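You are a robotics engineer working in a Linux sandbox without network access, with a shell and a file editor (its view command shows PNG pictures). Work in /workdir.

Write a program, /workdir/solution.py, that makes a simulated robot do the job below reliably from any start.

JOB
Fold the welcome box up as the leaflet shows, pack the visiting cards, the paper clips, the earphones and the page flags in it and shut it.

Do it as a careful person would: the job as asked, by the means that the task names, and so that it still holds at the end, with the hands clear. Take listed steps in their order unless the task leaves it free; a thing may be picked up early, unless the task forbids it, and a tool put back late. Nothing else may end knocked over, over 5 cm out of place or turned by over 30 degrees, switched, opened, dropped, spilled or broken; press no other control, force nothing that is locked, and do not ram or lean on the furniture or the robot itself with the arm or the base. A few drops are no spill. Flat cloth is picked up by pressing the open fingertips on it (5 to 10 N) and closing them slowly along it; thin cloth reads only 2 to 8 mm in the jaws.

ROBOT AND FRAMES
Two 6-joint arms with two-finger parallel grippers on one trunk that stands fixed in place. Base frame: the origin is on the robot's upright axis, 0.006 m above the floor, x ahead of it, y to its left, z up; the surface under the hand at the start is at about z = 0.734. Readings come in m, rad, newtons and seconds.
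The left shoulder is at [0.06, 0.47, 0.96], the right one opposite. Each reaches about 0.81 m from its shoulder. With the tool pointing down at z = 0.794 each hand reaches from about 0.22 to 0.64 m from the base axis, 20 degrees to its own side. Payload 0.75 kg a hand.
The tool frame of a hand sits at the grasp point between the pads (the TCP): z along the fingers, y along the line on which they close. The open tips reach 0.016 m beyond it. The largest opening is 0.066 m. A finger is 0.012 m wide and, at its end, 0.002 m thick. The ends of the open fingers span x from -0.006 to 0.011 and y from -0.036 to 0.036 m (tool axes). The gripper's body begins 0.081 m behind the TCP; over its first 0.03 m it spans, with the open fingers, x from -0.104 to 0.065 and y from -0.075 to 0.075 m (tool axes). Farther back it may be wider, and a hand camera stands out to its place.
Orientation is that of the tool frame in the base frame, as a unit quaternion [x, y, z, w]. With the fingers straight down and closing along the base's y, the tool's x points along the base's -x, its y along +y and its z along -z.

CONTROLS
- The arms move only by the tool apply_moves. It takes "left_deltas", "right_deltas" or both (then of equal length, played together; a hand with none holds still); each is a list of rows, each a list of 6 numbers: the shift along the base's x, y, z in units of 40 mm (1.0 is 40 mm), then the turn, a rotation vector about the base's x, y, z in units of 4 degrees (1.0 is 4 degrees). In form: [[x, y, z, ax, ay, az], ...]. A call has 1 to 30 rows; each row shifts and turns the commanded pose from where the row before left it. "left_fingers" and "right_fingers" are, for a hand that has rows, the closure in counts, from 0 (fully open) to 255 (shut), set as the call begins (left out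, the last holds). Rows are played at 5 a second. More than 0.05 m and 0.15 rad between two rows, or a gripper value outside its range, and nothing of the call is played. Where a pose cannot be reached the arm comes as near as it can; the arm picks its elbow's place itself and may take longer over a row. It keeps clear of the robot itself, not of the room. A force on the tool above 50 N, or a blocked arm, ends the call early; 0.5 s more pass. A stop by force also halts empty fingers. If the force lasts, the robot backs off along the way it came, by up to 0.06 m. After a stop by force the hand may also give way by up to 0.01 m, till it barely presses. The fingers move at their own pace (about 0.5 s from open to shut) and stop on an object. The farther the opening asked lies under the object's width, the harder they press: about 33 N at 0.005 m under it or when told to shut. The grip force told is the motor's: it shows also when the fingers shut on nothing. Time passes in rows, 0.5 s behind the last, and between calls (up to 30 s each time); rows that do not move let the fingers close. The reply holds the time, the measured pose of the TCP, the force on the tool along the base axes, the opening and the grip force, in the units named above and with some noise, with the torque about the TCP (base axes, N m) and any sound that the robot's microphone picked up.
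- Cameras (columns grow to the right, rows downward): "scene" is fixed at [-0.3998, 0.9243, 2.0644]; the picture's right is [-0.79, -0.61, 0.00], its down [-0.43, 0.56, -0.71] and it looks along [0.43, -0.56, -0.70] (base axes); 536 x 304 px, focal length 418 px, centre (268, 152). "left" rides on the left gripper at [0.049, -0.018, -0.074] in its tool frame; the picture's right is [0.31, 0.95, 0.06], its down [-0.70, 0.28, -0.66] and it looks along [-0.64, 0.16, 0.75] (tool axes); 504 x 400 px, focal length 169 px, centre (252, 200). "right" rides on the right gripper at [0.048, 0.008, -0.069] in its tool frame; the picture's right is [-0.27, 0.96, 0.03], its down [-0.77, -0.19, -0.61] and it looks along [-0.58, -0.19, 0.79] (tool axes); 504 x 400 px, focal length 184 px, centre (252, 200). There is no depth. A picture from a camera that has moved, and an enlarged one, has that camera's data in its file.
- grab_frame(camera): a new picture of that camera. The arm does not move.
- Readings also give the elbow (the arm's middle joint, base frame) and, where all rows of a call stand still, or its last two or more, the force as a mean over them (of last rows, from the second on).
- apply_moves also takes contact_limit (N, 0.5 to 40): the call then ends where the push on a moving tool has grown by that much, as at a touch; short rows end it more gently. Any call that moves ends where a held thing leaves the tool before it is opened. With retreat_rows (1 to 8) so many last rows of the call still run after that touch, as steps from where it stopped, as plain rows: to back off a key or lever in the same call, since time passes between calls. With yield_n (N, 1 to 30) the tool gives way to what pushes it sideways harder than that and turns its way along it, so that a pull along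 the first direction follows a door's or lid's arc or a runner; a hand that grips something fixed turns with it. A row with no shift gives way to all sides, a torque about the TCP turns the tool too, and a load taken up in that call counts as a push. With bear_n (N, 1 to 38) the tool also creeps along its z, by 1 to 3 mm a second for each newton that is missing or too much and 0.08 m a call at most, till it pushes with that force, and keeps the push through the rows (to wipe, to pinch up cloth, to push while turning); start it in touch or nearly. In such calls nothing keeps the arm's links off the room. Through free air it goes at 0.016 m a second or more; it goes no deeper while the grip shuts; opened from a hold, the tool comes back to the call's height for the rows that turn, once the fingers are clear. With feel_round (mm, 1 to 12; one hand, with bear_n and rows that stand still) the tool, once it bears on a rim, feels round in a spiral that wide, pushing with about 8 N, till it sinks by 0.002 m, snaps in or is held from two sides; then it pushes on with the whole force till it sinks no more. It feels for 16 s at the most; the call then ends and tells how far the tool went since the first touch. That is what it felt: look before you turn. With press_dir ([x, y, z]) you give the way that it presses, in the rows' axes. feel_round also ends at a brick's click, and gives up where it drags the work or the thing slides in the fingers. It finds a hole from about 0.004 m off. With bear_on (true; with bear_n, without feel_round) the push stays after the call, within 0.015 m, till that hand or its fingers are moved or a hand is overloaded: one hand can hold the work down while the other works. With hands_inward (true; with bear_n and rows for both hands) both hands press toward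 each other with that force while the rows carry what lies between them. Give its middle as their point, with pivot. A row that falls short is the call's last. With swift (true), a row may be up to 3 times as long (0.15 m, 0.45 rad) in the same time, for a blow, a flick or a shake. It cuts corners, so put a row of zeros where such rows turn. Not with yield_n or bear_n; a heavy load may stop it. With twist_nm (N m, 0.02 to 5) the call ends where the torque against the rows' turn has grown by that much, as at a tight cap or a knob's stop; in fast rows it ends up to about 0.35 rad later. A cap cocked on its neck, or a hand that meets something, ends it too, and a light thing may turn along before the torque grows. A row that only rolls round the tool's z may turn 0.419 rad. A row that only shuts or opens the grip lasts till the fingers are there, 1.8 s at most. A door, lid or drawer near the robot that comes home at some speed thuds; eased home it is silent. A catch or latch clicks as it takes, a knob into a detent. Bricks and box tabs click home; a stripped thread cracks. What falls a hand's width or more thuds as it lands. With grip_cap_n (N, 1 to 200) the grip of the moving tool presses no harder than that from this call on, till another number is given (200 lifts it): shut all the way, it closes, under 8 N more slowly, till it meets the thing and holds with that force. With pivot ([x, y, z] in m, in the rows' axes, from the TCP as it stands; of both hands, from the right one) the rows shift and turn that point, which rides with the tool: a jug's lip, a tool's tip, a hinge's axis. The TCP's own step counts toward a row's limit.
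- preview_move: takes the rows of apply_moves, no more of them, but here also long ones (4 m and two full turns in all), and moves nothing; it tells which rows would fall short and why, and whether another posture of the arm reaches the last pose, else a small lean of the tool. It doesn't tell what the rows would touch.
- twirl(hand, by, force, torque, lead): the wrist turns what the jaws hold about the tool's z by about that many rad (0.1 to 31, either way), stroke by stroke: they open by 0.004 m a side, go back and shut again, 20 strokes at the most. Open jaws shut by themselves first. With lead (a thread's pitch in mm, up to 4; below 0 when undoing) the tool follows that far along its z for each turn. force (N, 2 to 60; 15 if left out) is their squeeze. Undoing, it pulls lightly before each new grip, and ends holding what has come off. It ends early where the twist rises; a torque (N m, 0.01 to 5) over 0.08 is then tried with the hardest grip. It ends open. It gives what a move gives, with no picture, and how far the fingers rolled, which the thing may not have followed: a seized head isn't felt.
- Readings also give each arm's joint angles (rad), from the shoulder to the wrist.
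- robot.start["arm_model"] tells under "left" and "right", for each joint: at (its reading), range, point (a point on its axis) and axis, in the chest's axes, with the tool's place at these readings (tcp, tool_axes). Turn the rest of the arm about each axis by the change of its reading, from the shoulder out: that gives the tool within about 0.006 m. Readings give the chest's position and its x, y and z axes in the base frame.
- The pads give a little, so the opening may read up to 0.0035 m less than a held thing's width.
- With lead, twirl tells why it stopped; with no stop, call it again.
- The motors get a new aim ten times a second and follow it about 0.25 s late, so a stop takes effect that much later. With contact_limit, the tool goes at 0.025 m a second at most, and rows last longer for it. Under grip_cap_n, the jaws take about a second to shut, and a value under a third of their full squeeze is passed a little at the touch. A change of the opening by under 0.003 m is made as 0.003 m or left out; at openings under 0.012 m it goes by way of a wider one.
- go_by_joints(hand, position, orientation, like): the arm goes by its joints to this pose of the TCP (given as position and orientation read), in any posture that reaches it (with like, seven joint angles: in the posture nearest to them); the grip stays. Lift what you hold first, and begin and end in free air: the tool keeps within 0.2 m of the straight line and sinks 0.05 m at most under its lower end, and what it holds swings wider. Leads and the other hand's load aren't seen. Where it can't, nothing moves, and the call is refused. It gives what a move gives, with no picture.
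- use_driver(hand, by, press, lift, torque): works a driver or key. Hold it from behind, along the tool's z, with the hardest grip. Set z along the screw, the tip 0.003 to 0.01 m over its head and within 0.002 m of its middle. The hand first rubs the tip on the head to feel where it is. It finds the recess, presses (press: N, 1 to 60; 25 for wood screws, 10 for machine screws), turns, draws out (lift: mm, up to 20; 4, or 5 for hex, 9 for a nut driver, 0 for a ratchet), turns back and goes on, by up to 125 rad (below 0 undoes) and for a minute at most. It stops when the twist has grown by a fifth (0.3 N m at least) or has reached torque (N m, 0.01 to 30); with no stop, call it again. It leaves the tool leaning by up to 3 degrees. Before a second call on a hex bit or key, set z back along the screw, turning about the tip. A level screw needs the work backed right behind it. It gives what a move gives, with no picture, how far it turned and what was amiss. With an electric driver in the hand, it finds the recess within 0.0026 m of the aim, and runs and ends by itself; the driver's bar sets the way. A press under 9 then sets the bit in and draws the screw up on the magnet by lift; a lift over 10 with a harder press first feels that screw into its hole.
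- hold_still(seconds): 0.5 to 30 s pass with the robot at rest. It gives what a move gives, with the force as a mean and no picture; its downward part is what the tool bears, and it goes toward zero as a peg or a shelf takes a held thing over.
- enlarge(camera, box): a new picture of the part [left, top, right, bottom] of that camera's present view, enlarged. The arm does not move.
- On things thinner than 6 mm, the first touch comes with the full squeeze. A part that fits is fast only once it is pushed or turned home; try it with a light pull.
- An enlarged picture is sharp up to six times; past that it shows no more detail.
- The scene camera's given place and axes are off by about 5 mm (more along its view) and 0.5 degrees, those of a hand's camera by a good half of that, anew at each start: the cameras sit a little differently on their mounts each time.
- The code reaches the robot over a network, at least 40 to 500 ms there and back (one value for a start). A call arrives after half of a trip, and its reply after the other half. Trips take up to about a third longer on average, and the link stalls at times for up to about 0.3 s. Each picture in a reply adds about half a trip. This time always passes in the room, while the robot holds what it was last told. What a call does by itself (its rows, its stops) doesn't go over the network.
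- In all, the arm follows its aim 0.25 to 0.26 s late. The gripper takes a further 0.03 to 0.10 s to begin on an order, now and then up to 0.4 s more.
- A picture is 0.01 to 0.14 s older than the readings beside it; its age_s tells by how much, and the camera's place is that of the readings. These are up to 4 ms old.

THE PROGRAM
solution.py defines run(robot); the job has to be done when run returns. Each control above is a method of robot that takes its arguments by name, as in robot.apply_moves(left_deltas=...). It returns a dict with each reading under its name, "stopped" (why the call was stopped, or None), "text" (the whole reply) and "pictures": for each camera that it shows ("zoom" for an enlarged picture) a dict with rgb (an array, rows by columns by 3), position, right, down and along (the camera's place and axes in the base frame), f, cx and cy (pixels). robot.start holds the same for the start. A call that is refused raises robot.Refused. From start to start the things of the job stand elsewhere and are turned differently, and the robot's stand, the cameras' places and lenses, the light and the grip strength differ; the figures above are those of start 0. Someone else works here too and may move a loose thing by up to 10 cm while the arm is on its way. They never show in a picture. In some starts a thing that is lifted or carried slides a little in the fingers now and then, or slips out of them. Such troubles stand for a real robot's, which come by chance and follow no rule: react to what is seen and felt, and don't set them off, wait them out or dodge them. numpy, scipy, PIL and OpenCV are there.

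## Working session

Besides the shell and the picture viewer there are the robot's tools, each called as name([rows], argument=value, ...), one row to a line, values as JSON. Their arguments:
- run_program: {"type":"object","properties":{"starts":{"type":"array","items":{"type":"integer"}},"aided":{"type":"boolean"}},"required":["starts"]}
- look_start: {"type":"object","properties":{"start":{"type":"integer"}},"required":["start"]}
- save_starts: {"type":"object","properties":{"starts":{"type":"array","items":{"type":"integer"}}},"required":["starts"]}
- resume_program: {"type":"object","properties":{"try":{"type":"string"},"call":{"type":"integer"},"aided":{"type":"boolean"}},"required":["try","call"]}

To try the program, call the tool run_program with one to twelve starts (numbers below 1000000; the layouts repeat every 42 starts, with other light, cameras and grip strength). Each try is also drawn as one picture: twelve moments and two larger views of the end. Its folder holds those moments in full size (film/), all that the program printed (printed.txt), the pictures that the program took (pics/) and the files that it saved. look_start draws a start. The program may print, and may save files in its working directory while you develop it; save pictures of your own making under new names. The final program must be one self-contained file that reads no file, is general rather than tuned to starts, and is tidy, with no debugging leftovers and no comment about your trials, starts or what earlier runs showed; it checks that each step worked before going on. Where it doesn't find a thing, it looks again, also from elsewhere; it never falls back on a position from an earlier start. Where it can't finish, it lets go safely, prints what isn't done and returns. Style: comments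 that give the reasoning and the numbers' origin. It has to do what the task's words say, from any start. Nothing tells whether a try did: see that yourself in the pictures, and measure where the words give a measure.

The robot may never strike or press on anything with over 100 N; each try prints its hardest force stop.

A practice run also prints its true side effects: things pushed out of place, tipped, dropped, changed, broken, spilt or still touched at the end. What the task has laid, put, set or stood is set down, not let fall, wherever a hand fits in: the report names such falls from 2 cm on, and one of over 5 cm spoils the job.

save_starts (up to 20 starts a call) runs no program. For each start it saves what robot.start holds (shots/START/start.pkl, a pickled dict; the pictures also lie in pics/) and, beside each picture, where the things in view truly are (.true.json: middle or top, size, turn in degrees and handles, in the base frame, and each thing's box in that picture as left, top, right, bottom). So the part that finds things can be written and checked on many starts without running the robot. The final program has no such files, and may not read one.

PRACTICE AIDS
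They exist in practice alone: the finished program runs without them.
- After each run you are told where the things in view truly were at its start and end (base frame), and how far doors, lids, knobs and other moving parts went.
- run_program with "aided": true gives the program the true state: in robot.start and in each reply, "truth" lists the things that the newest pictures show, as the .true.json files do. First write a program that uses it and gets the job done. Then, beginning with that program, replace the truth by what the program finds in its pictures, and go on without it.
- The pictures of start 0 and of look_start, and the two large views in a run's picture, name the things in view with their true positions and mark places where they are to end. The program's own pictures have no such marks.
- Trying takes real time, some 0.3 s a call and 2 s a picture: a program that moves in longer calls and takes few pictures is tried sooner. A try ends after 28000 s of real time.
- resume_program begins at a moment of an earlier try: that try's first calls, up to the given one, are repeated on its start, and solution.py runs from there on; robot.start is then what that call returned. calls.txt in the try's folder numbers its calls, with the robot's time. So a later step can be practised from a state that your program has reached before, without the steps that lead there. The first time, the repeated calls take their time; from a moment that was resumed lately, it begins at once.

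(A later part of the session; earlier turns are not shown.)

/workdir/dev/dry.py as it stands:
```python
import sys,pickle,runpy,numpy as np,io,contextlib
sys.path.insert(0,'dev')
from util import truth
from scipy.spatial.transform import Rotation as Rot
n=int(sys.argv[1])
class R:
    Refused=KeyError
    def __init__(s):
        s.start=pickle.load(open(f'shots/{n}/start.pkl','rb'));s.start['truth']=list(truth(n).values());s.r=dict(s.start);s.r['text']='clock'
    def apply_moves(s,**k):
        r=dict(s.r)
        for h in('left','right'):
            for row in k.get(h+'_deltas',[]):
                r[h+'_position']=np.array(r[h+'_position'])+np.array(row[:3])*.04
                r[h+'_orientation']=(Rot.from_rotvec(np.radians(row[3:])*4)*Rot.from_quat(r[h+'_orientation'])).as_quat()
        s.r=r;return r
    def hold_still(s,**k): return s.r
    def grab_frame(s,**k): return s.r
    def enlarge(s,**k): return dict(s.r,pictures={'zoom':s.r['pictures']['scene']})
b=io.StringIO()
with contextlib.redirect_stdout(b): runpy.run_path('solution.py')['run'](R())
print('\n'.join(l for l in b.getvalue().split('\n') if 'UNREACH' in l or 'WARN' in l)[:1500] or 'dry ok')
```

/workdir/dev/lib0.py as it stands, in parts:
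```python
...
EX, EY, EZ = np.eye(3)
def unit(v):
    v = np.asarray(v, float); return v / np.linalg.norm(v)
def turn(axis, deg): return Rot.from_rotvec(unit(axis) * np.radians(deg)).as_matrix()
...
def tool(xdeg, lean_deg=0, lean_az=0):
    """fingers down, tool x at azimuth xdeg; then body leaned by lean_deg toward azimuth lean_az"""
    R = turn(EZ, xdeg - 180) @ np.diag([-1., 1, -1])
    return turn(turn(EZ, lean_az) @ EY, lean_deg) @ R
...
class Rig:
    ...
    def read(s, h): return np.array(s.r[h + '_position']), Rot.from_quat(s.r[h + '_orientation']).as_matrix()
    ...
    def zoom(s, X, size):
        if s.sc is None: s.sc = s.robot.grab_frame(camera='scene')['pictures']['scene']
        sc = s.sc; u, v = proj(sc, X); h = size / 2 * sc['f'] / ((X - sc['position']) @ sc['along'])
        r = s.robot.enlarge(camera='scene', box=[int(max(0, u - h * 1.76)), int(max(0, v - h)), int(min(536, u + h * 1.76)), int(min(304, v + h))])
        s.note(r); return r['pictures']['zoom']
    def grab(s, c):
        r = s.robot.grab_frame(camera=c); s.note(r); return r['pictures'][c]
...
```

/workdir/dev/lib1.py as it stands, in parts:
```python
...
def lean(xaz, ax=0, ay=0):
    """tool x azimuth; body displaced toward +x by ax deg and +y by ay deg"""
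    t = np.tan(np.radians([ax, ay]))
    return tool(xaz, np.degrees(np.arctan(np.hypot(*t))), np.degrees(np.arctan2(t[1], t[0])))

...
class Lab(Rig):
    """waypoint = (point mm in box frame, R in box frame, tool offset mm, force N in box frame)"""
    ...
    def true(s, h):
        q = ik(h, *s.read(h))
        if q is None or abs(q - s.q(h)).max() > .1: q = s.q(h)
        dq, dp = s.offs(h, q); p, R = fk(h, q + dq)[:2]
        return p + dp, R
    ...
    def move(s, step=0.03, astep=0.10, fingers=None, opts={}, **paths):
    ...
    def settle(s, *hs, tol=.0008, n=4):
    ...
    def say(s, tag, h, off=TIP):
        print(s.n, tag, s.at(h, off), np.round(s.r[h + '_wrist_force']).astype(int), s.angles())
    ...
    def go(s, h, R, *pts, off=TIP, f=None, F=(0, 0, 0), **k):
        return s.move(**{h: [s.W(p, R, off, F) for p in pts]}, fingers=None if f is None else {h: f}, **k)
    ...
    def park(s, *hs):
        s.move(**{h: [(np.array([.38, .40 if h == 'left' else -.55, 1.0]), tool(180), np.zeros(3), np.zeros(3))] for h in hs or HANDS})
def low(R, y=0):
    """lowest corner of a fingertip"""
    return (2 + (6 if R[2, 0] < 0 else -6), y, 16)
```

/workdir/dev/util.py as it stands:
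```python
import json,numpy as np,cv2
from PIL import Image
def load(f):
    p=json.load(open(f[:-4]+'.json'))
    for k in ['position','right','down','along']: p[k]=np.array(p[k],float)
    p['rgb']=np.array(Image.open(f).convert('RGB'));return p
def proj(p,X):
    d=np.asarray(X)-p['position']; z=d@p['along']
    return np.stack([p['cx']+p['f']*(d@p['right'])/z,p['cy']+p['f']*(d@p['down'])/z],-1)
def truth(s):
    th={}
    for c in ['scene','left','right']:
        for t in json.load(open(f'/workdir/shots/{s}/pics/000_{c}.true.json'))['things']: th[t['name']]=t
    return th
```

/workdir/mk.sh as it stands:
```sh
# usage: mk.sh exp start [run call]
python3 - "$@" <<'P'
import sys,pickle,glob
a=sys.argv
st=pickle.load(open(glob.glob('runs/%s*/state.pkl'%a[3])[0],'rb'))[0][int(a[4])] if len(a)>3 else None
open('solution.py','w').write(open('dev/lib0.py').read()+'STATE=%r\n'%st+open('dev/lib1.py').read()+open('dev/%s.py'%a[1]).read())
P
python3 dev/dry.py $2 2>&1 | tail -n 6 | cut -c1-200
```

```bash
cd /workdir
cat > dev/e1.py <<'E'
def run(robot):
    g = Lab(robot, 16); g.park(); g.grab('scene')
    p = np.array([.42, .15, 1.0]); v = unit(p - g.sc['position']); z = np.array([.1, -.7, -.7]); z = unit(z - v * (z @ v)); out = []
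    for x in (v, np.cross(v, z)):
        R = np.c_[x, np.cross(z, x), z]
        g.move(left=[(p, R, np.array([0, 0, -.04]), np.zeros(3))], fingers={'left': 255}); g.settle('left')
        out.append((g.zoom(p - z * .03, .2), g.true('left')))
    pickle.dump(out, open('fing.pkl', 'wb'))
    HL = lean(90, 0, 35)
    g.go('left', HL, (0, 30, 100), (0, 30, 10), off=low(HL), f=0)
    g.go('left', HL, (0, 30, 2), off=low(HL), step=.003); g.go('left', HL, (0, 30, 2), off=low(HL), F=(0, 0, -8)); g.say('L', 'left', low(HL))
    g.go('left', turn(EZ, 15) @ HL, (40, 0, 2), off=low(HL), F=(0, 0, -8), step=.005, astep=.03); g.say('drag', 'left', low(HL))
    g.go('left', turn(EZ, 2) @ HL, (40, 10, 2), off=low(HL), F=(0, 0, -8), step=.005, astep=.03); g.say('drag', 'left', low(HL))
    RA = turn(EY, -10) @ turn(EX, 45) @ tool(270); o = low(RA, 33)
    for z in (5, 40, 80):
        g.go('right', RA, (-60, -60, 100), (-60, -60, z + 5), off=o)
        print(g.read('right')[0], robot.preview_move(right_deltas=[[-.125, 0, 0, 0, 0, 0]] * 30)['text'][:300])
E
sed -i 's/    def hold_still/    def preview_move(s,**k): return s.r\n    def hold_still/' dev/dry.py; sh mk.sh e1 16
```

```text
dry ok
```

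```bash
cd /workdir && ls dev runs && cat dev/lib0.py dev/lib1.py dev/e1.py mk.sh
```

```text
dev:
calfit.py
calmodel.py
calq.py
dry.py
e1.py
e2.py
e_cal.py
env.py
lib0.py
lib1.py
stiff.py
util.py

runs:
002_start1
003_start3
004_start13
005_start12
005_start16
006_start16
007_start16
008_start16
009_start16
010_start16
011_start16
012_start16
013_start16
import pickle, time
import cv2
import numpy as np
from scipy.spatial.transform import Rotation as Rot
np.set_printoptions(precision=4, suppress=True, linewidth=200)
HANDS = ('left', 'right')
SIDE = {'left': 1, 'right': -1}
EX, EY, EZ = np.eye(3)
def unit(v):
    v = np.asarray(v, float); return v / np.linalg.norm(v)
def turn(axis, deg): return Rot.from_rotvec(unit(axis) * np.radians(deg)).as_matrix()
def rotvec(R): return Rot.from_matrix(R).as_rotvec()
LO = np.array([-3.054, -1.815, 0.035, -3.054, -1.832, -3.054]); HI = np.array([3.054, 1.221, 3.106, 3.054, 2.199, 3.054])
MIR = np.diag([1., -1, 1])
def ik(hand, p, R):
    if hand == 'left': p, R = MIR @ p, MIR @ R @ MIR
    w = p - 0.1997 * R[:, 2] - [0.06, -0.47, 0.96]
    q1 = np.arctan2(w[1], w[0]); r = np.hypot(w[0], w[1]); d = np.linalg.norm(w)
    a, b = np.hypot(.06, .3), .3
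    if d > a + b: return None
    el = np.arctan2(w[2], r)
    up = el + np.arccos((a*a + d*d - b*b) / (2*a*d)); fo = el - np.arccos((b*b + d*d - a*a) / (2*b*d))
    q2 = np.arctan2(.3, .06) - up; q3 = np.pi/2 - fo - q2
    M = (turn(EZ, np.degrees(q1)) @ turn(EY, np.degrees(-fo))).T @ R @ turn(EY, -90)
    q4, q5, q6 = Rot.from_matrix(M).as_euler('XYX')
    return np.array([q1, q2, q3, q4, q5, q6])
def tool(xdeg, lean_deg=0, lean_az=0):
    """fingers down, tool x at azimuth xdeg; then body leaned by lean_deg toward azimuth lean_az"""
    R = turn(EZ, xdeg - 180) @ np.diag([-1., 1, -1])
    return turn(turn(EZ, lean_az) @ EY, lean_deg) @ R
def proj(p, X):
    d = np.asarray(X) - p['position']; z = d @ p['along']
    return np.stack([p['cx'] + p['f'] * (d @ p['right']) / z, p['cy'] + p['f'] * (d @ p['down']) / z], -1)
class Rig:
    def __init__(s, robot, cmd=None):
        s.robot = robot; s.r = robot.start
        s.cmd = cmd or {h: s.read(h) for h in HANDS}
        s.sc = robot.start['pictures'].get('scene')
        s.th = {}
        s.note(s.r)
    def note(s, r):
        t = r.get('truth') or []
        if isinstance(t, dict): t = t['things']
        s.fresh = {x['name']: x for x in t}
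        s.th.update(s.fresh)
    def read(s, h): return np.array(s.r[h + '_position']), Rot.from_quat(s.r[h + '_orientation']).as_matrix()
    def q(s, h): return np.delete(s.r[h + '_joint angles'], 2)
    def move(s, step=0.04, astep=0.12, fingers=None, opts={}, **paths):
        n = max(len(v) for v in paths.values())
        rows = {h: [] for h in paths}; cur = {h: s.cmd[h] for h in paths}
        for i in range(n):
            tg = {h: v[min(i, len(v) - 1)] for h, v in paths.items()}
            d = {h: (tg[h][0] - cur[h][0], rotvec(tg[h][1] @ cur[h][1].T)) for h in paths}
            k = max(1, *[int(np.ceil(max(np.linalg.norm(a) / step, np.linalg.norm(b) / astep))) for a, b in d.values()])
            for h in paths:
                rows[h] += [list(map(float, np.r_[d[h][0] / .04, np.degrees(d[h][1]) / 4] / k))] * k
                q = ik(h, *tg[h])
                if q is None or (q < LO).any() or (q > HI).any(): print('UNREACH', h, tg[h][0], q)
            cur = tg
        N = len(next(iter(rows.values())))
        for i in range(0, N, 30):
            kw = {h + '_deltas': rows[h][i:i + 30] for h in paths}
            for h, f in (fingers or {}).items(): kw[h + '_fingers'] = f
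            s.r = s.robot.apply_moves(**kw, **opts); s.note(s.r)
            extra = [l for l in s.r['text'].split('\n') if not l.startswith(('left_', 'right_', 'clock', 'chest', 'left joints', 'right joints'))]
            if extra: print('   !!', extra)
            if s.r['stopped']:
                print('   STOP', s.r['stopped'])
                for h in paths: s.cmd[h] = s.read(h)
                return False
        s.cmd.update(cur); return True
    def zoom(s, X, size):
        if s.sc is None: s.sc = s.robot.grab_frame(camera='scene')['pictures']['scene']
        sc = s.sc; u, v = proj(sc, X); h = size / 2 * sc['f'] / ((X - sc['position']) @ sc['along'])
        r = s.robot.enlarge(camera='scene', box=[int(max(0, u - h * 1.76)), int(max(0, v - h)), int(min(536, u + h * 1.76)), int(min(304, v + h))])
        s.note(r); return r['pictures']['zoom']
    def grab(s, c):
        r = s.robot.grab_frame(camera=c); s.note(r); return r['pictures'][c]
    def angles(s):
        sh = {'left side': 'LS', 'right side': 'RS', 'left front ear': 'LF', 'right front ear': 'RF', 'left back ear': 'LB', 'right back ear': 'RB', 'front wall': 'FW', 'wall top': 'WT', 'inner wall': 'IW', 'back wall': 'BW', 'lid': 'LID', 'left lid wing': 'LW', 'right lid wing': 'RW', 'lid flap': 'FL'}
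        o = ' '.join('%s%.0f' % (b, s.fresh['welcome box ' + a]['now']) for a, b in sh.items() if 'welcome box ' + a in s.fresh and abs(s.fresh['welcome box ' + a]['now']) > 0.4)
        b = s.fresh.get('welcome box')
        return o + (' box %s %s t%s' % (b['centre'], b['yaw'], b['tilt']) if b else '')
    def pr(s, tag, *hs):
        o = '%s t%.0f ' % (tag, s.r['clock'])
        for h in hs: o += '%s e%s F%s ' % (h[0], np.round((s.read(h)[0] - s.cmd[h][0]) * 1000, 1), s.r[h + '_wrist_force'])
        print(o + s.angles())
def fk(hand, q):
    d = np.degrees(q); R1 = turn(EZ, d[0]); S = np.array([.06, -.47, .96]); R2 = R1 @ turn(EY, d[1]); E = S + R2 @ [.06, 0, .3]
    R3 = R2 @ turn(EY, d[2] - 90); W = E + R3 @ [.3, 0, 0]; R4 = R3 @ turn(EX, d[3]); R5 = R4 @ turn(EY, d[4])
    ax = np.array([EZ, R1[:, 1], R1[:, 1], R3[:, 0], R4[:, 1], R5[:, 0]]); pt = np.array([S, S, E, W, W, W]); T = W + .1997 * R5[:, 0]
    ms = [((S + E) / 2, .8, 1), (E + (W - E) * .45, 1.1, 2), (W + (T - W) * .42, .8, 5)]
    tau = np.array([sum(np.cross(p - pt[j], -9.81 * m * EZ) @ ax[j] for p, m, k in ms if k >= j) for j in range(6)])
    R = R5 @ turn(EX, d[5]) @ turn(EY, 90)
    if hand == 'left': T, R = MIR @ T, MIR @ R @ MIR
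    if hand == 'left': ax = -ax @ MIR; pt = pt @ MIR
    return T, R, tau, ax, pt
CAL = {16: dict(left=[-5.9, 4.0, -7.5, 23.8, -9.2, 23.7, -0.0, -6.0, -5.2, -2.9, -2.5, 0.1, -2.8, 2.0, -1.2, -0.1, 0.0, -2.8, -5.9], right=[-13.4, 1.5, -7.8, 46.3, -12.1, -42.3, 4.7, -0.4, -3.6, -0.8, -3.7, -0.1, -3.4, -4.0, -3.7, 0.0, -0.0, -4.9, -2.4], box=([0.3665, -0.0171, 0.7478], -2.35)),
 12: dict(left=[13.5, 0.9, -0.4, -47.7, 16.0, -32.5, 1.2, -2.1, 1.1, -3.9, -4.3, 0.6, 2.4, -2.4, -2.8, 0.1, -0.2, -3.3, -6.0], right=[5.3, 1.7, 1.4, -21.4, 4.4, 67.2, 1.1, 3.0, -2.5, -2.4, -2.5, 0.3, 1.4, 1.1, 0.2, 0.0, -0.3, -4.5, -4.0], box=([0.4034, -0.0115, 0.7418], -13.2))}
def lean(xaz, ax=0, ay=0):
    """tool x azimuth; body displaced toward +x by ax deg and +y by ay deg"""
    t = np.tan(np.radians([ax, ay]))
    return tool(xaz, np.degrees(np.arctan(np.hypot(*t))), np.degrees(np.arctan2(t[1], t[0])))

DEAD = np.array([3, 14, 9, 4, 3.5, 6]) / 1000; SAG = np.array([0, 2.5, 2.1, 15, 15, 0]) / 1000; KP = np.array([80, 265, 227, 78, 37, 10.4])
TIP = (2, 0, 16)
class Lab(Rig):
    """waypoint = (point mm in box frame, R in box frame, tool offset mm, force N in box frame)"""
    def __init__(s, robot, n):
        s.cal = CAL[n]; s.c = np.array(s.cal['box'][0]); s.B = turn(EZ, s.cal['box'][1]); s.n = 0
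        super().__init__(robot); s.log = []; s.states = {}
        s.cmd = {h: (fk(h, s.q(h) - SAG * fk(h, s.q(h))[2])[0], tool(180)) for h in HANDS}
        s.qd = {h: s.q(h) for h in HANDS}; s.sg = {h: np.zeros(6) for h in HANDS}; s.bias = {h: np.zeros(6) for h in HANDS}
        s.aim = {h: s.true(h) + (np.zeros(3),) for h in HANDS}
        if STATE: s.__dict__.update(pickle.loads(STATE)); s.note(s.r)
    def note(s, r):
        super().note(r)
        if hasattr(s, 'aim') and r is not s.robot.start: s.n += 1; s.save()
    def save(s):
        s.states[s.n] = pickle.dumps({k: s.__dict__[k] for k in ('cmd', 'qd', 'sg', 'bias', 'aim', 'c', 'B', 'n')} | dict(sc={k: v for k, v in s.sc.items() if k != 'rgb'}))
        pickle.dump((s.states, s.log), open('state.pkl', 'wb'))
    def offs(s, h, q):
        x = np.array(s.cal[h]) / 1000
        return x[:6] + np.r_[0, x[15:], 0] * fk(h, q)[2], x[12:15]
    def true(s, h):
        q = ik(h, *s.read(h))
        if q is None or abs(q - s.q(h)).max() > .1: q = s.q(h)
        dq, dp = s.offs(h, q); p, R = fk(h, q + dq)[:2]
        return p + dp, R
    def at(s, h, off=TIP):
        p, R = s.true(h)
        return np.round((p + R @ np.array(off) / 1000 - s.c) @ s.B * 1000, 1)
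    def W(s, mm, R, off=TIP, F=(0, 0, 0)):
        return s.c + s.B @ np.array(mm) / 1000, s.B @ R, np.array(off) / 1000, s.B @ np.array(F, float)
    def row(s, h):
        q = s.qd[h]; T, R, tau, ax, pt = fk(h, q); F = s.aim[h][2]
        dead = DEAD * np.array([1, .45 + .55 * abs(tau[1]) / 8, 1, 1, 1, 1])
        qc = q - SAG * tau + dead * s.sg[h] + np.cross(ax, T + .016 * R[:, 2] - pt) @ F / KP + s.bias[h]
        if (qc < LO).any() or (qc > HI).any() or qc[2] < .35 or qc[4] < .15: print('UNREACH', h, (T - s.c) @ s.B, qc)
        p, R = fk(h, qc)[:2]; p0, R0 = s.cmd[h]; s.cmd[h] = p, R
        return list(map(float, np.r_[(p - p0) / .04, np.degrees(rotvec(R @ R0.T)) / 4]))
    def move(s, step=0.03, astep=0.10, fingers=None, opts={}, **paths):
        rows = {h: [] for h in paths}
        for i in range(max(len(v) for v in paths.values())):
            seg = {}
            for h, v in paths.items():
                p, R, off, F = v[min(i, len(v) - 1)]; p0, R0, F0 = s.aim[h]
                seg[h] = (p0 + R0 @ off, p, R0, rotvec(R @ R0.T), off, F0, F)
            k = max(1, *[int(np.ceil(max(np.linalg.norm(v[1] - v[0]) / step, np.linalg.norm(v[3]) / astep, np.linalg.norm(v[6] - v[5]) / 3))) for v in seg.values()])
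            for t in np.arange(1, k + 1) / k:
                for h, (p0, p, R0, w, off, F0, F) in seg.items():
                    R = Rot.from_rotvec(w * t).as_matrix() @ R0; T = p0 + (p - p0) * t - R @ off
                    s.aim[h] = T, R, F0 + (F - F0) * t
                    q = ik(h, T - np.array(s.cal[h][12:15]) / 1000, R)
                    if q is None: raise Exception('unreachable %s %s' % (h, (T + R @ off - s.c) @ s.B))
                    q = q - s.offs(h, q)[0]
                    s.sg[h] = np.clip(s.sg[h] + (q - s.qd[h]) / .0008, -1, 1); s.bias[h] = s.bias[h] * np.exp(-abs(q - s.qd[h]) / .15); s.qd[h] = q
                    rows[h].append(s.row(h))
        return s.play(rows, fingers, opts)
    def play(s, rows, fingers=None, opts={}):
        for i in range(0, len(next(iter(rows.values()))), 30):
            kw = {h + '_deltas': rows[h][i:i + 30] for h in rows}
            for h, f in (fingers or {}).items(): kw[h + '_fingers'] = f
            s.r = s.robot.apply_moves(**kw, **opts); s.note(s.r)
            extra = [l for l in s.r['text'].split('\n') if not l.startswith(('left_', 'right_', 'clock', 'chest', 'left joints', 'right joints'))]
            if extra: print('   !!', extra)
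            if s.r['stopped']: raise Exception(s.r['stopped'])
        for h in rows: s.log.append((h, s.cmd[h], s.read(h), s.q(h), s.sg[h].copy(), s.aim[h][2], s.qd[h]))
    def settle(s, *hs, tol=.0008, n=4):
        for i in range(n):
            rows = {}
            for h in hs:
                if np.linalg.norm(s.true(h)[0] - s.aim[h][0]) < tol: continue
                e = s.qd[h] - ik(h, *s.read(h)); big = abs(e) * [.6, .6, .4, .2, .2, .04] > tol / 2
                s.bias[h] += np.where(big & (np.sign(e) == s.sg[h]), np.clip(e, -.008, .008), 0); s.sg[h] = np.where(big, np.sign(e), s.sg[h])
                rows[h] = [s.row(h)]
            if not rows: break
            s.play(rows)
    def track(s):
        b = s.th['welcome box']; s.c[:2] = b['centre'][:2]
        for n, sg in (('back wall', 0), ('front wall', 180), ('left side', 90), ('right side', -90)):
            if 'welcome box ' + n in s.fresh:
                a = s.fresh['welcome box ' + n]['axis']; s.B = turn(EZ, np.degrees(np.arctan2(a[1], a[0])) - sg); break
    def say(s, tag, h, off=TIP):
        print(s.n, tag, s.at(h, off), np.round(s.r[h + '_wrist_force']).astype(int), s.angles())
    def angles(s):
        o = super().angles().split(' box')[0]; b = s.fresh.get('welcome box')
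        if b:
            v = '%s y%d t%d' % (np.round((np.array(b['centre']) - s.c) * 1000).astype(int), b['yaw'], b['tilt'])
            if v != getattr(s, 'lastbox', None): o += ' box' + v
            s.lastbox = v
        return o
    def shot(s, size=.35, mm=(0, 0, 30)): s.zoom(s.c + s.B @ np.array(mm) / 1000, size)
    def arc(s, h, o, out, R, off, pts, verbose=True, step=.005):
        o = np.array(o, float); out = np.array(out, float); way = []
        for a, r, *F in pts:
            Ra = R(a) if callable(R) else R; d = np.cos(np.radians(a)) * out + np.sin(np.radians(a)) * EZ
            way.append(s.W(o + r * d, Ra, off, -F[0] * d - (F[1] * EZ if len(F) > 1 else 0) if F else (0, 0, 0)))
            if verbose: s.move(**{h: way[-1:]}, step=step); s.say(' a%d r%d' % (a, r), h, off)
        if not verbose: s.move(**{h: way}, step=step); s.say(' a%d r%d' % (a, r), h, off)
    def go(s, h, R, *pts, off=TIP, f=None, F=(0, 0, 0), **k):
        return s.move(**{h: [s.W(p, R, off, F) for p in pts]}, fingers=None if f is None else {h: f}, **k)
    def wait(s, *ts):
        for t in ts: s.note(s.robot.hold_still(seconds=t)); print(' wait', t, s.angles())
    def park(s, *hs):
        s.move(**{h: [(np.array([.38, .40 if h == 'left' else -.55, 1.0]), tool(180), np.zeros(3), np.zeros(3))] for h in hs or HANDS})
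def low(R, y=0):
    """lowest corner of a fingertip"""
    return (2 + (6 if R[2, 0] < 0 else -6), y, 16)
def run(robot):
    g = Lab(robot, 16); g.park(); g.grab('scene')
    p = np.array([.42, .15, 1.0]); v = unit(p - g.sc['position']); z = np.array([.1, -.7, -.7]); z = unit(z - v * (z @ v)); out = []
    for x in (v, np.cross(v, z)):
        R = np.c_[x, np.cross(z, x), z]
        g.move(left=[(p, R, np.array([0, 0, -.04]), np.zeros(3))], fingers={'left': 255}); g.settle('left')
        out.append((g.zoom(p - z * .03, .2), g.true('left')))
    pickle.dump(out, open('fing.pkl', 'wb'))
    HL = lean(90, 0, 35)
    g.go('left', HL, (0, 30, 100), (0, 30, 10), off=low(HL), f=0)
    g.go('left', HL, (0, 30, 2), off=low(HL), step=.003); g.go('left', HL, (0, 30, 2), off=low(HL), F=(0, 0, -8)); g.say('L', 'left', low(HL))
    g.go('left', turn(EZ, 15) @ HL, (40, 0, 2), off=low(HL), F=(0, 0, -8), step=.005, astep=.03); g.say('drag', 'left', low(HL))
    g.go('left', turn(EZ, 2) @ HL, (40, 10, 2), off=low(HL), F=(0, 0, -8), step=.005, astep=.03); g.say('drag', 'left', low(HL))
    RA = turn(EY, -10) @ turn(EX, 45) @ tool(270); o = low(RA, 33)
    for z in (5, 40, 80):
        g.go('right', RA, (-60, -60, 100), (-60, -60, z + 5), off=o)
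        print(g.read('right')[0], robot.preview_move(right_deltas=[[-.125, 0, 0, 0, 0, 0]] * 30)['text'][:300])
# usage: mk.sh exp start [run call]
python3 - "$@" <<'P'
import sys,pickle,glob
a=sys.argv
st=pickle.load(open(glob.glob('runs/%s*/state.pkl'%a[3])[0],'rb'))[0][int(a[4])] if len(a)>3 else None
open('solution.py','w').write(open('dev/lib0.py').read()+'STATE=%r\n'%st+open('dev/lib1.py').read()+open('dev/%s.py'%a[1]).read())
P
python3 dev/dry.py $2 2>&1 | tail -n 6 | cut -c1-200
```

run_program(starts=[16], aided=true)

```text
start 16: the program ran to its end; ended at 35 s after 22 calls; force stops 0; side effects: welcome is still touched; picture: runs/014_start16/film.png
truly, at the start (base frame, m): welcome box middle [0.366, -0.017, 0.749], turned -2.0 degrees; visiting cards middle [0.567, 0.383, 0.758], turned -18.0 degrees; welcome box inside top [0.366, -0.015, 0.751], turned -2.0 degrees; paper clips middle [0.58, -0.365, 0.757], turned 79.0 degrees; earphones middle [0.421, -0.372, 0.759], turned 132.0 degrees; page flags middle [0.61, 0.256, 0.756], turned 101.0 degrees; welcome box back wall middle [0.371, 0.089, 0.749], turned to -0.0 degrees (shut 90.0, open 0.0); welcome box left back ear middle [0.26, 0.093, 0.749], turned to 0.0 degrees (shut 90.0, open 0.0); welcome box lid middle [0.375, 0.19, 0.749], turned to 0.0 degrees (shut 90.0, open 0.0); welcome box left lid wing middle [0.274, 0.197, 0.749], turned to 0.0 degrees (shut 90.0, open 0.0); welcome box left side middle [0.255, -0.013, 0.749], turned to 0.0 degrees (shut 90.0, open 0.0); welcome box right back ear middle [0.482, 0.084, 0.749], turned to 0.0 degrees (shut 90.0, open 0.0); welcome box right lid wing middle [0.476, 0.189, 0.749], turned to 0.0 degrees (shut 90.0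, open 0.0); welcome box lid flap middle [0.379, 0.286, 0.749], turned to 0.0 degrees (shut 90.0, open 0.0); welcome box inner wall middle [0.36, -0.179, 0.749], turned to 0.0 degrees (shut 90.0, open 0.0); welcome box wall top middle [0.361, -0.151, 0.749], turned to -0.0 degrees (shut 90.0, open 0.0)
truly, at the end (base frame, m): welcome box middle [0.402, -0.05, 0.749], turned 9.0 degrees; visiting cards middle [0.567, 0.383, 0.758], turned -18.0 degrees; welcome box inside top [0.402, -0.049, 0.751], turned 9.0 degrees; paper clips middle [0.58, -0.365, 0.757], turned 79.0 degrees; earphones middle [0.421, -0.372, 0.759], turned 132.0 degrees; page flags middle [0.61, 0.256, 0.756], turned 101.0 degrees; welcome box back wall middle [0.386, 0.055, 0.749], turned to 0.0 degrees (shut 90.0, open 0.0); welcome box left side middle [0.293, -0.067, 0.749], turned to 0.0 degrees (shut 90.0, open 0.0); welcome box right side middle [0.512, -0.034, 0.749], turned to 0.0 degrees (shut 90.0, open 0.0); welcome box right back ear middle [0.496, 0.071, 0.749], turned to 0.0 degrees (shut 90.0, open 0.0); welcome box left back ear middle [0.277, 0.037, 0.749], turned to 0.0 degrees (shut 90.0, open 0.0); welcome box left front ear middle [0.309, -0.173, 0.749], turned to 0.0 degrees (shut 90.0, open 0.0); welcome box front wall middle [0.419, -0.155, 0.749], turned to 0.0 degrees (shut 90.0, open 0.0); welcome box lid middle [0.371, 0.154, 0.749], turned to -0.0 degrees (shut 90.0, open 0.0); welcome box wall top middle [0.423, -0.183, 0.749], turned to -0.0 degrees (shut 90.0, open 0.0); welcome box right front ear middle [0.529, -0.14, 0.749], turned to 0.0 degrees (shut 90.0, open 0.0)
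truly, parts that move: welcome box back wall turns from 90 (shut) to 0 (open) degrees: -0 at the start, -0 to -0 on the way, 0 at the end; welcome box left back ear turns from 90 (shut) to 0 (open) degrees: 0 at the start, 0 to 0 on the way, 0 at the end; welcome box lid turns from 90 (shut) to 0 (open) degrees: 0 at the start, 0 to 0 on the way, -0 at the end; welcome box left lid wing turns from 90 (shut) to 0 (open) degrees: 0 at the start, 0 to 0 on the way, 0 at the end; welcome box left side turns from 90 (shut) to 0 (open) degrees: 0 at the start, 0 to 0 on the way, 0 at the end; welcome box right back ear turns from 90 (shut) to 0 (open) degrees: 0 at the start, 0 to 0 on the way, 0 at the end; welcome box right lid wing turns from 90 (shut) to 0 (open) degrees: 0 at the start, 0 to 0 on the way, 0 at the end; welcome box lid flap turns from 90 (shut) to 0 (open) degrees: 0 at the start, 0 to 0 on the way, 0 at the end
14 L [-0.2 28.8  1.9] [-4  5 13]  box[ 1 -1  1] y-2 t0
15 drag [32.2 -2.2  1.8] [-8 10 16]  box[ 35 -32   1] y9 t0
16 drag [32.5  3.4  2. ] [-7  5 12]  box[ 36 -33   1] y9 t0
[ 0.3249 -0.0747  0.7824] right hand would fall short: row 14, 15, 16, 17, 18, 19, 20, 21, 22, 23, 24, 25, 26, 27, 28, 29, 30 (row 14: the arm would meet the robot's body; short by 0.004 m and 0.0 rad; no clear posture reaches the last pose from here)
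[ 0.3244 -0.0774  0.8143] right hand would fall short: row 17, 18, 19, 20, 21, 22, 23, 24, 25, 26, 27, 28, 29, 30 (row 17: the arm would meet the robot's body; short by 0.004 m and 0.0 rad; no clear posture reaches the last pose from here)
[ 0.3248 -0.0785  0.8538] right hand would fall short: row 24, 25, 26, 27, 28, 29, 30 (row 24: the arm would meet the robot's body; short by 0.005 m and 0.0 rad; no clear posture reaches the last pose from here; it does with the tool turned by [-0.209, 0.14, 0.105] rad about the base axes)
```

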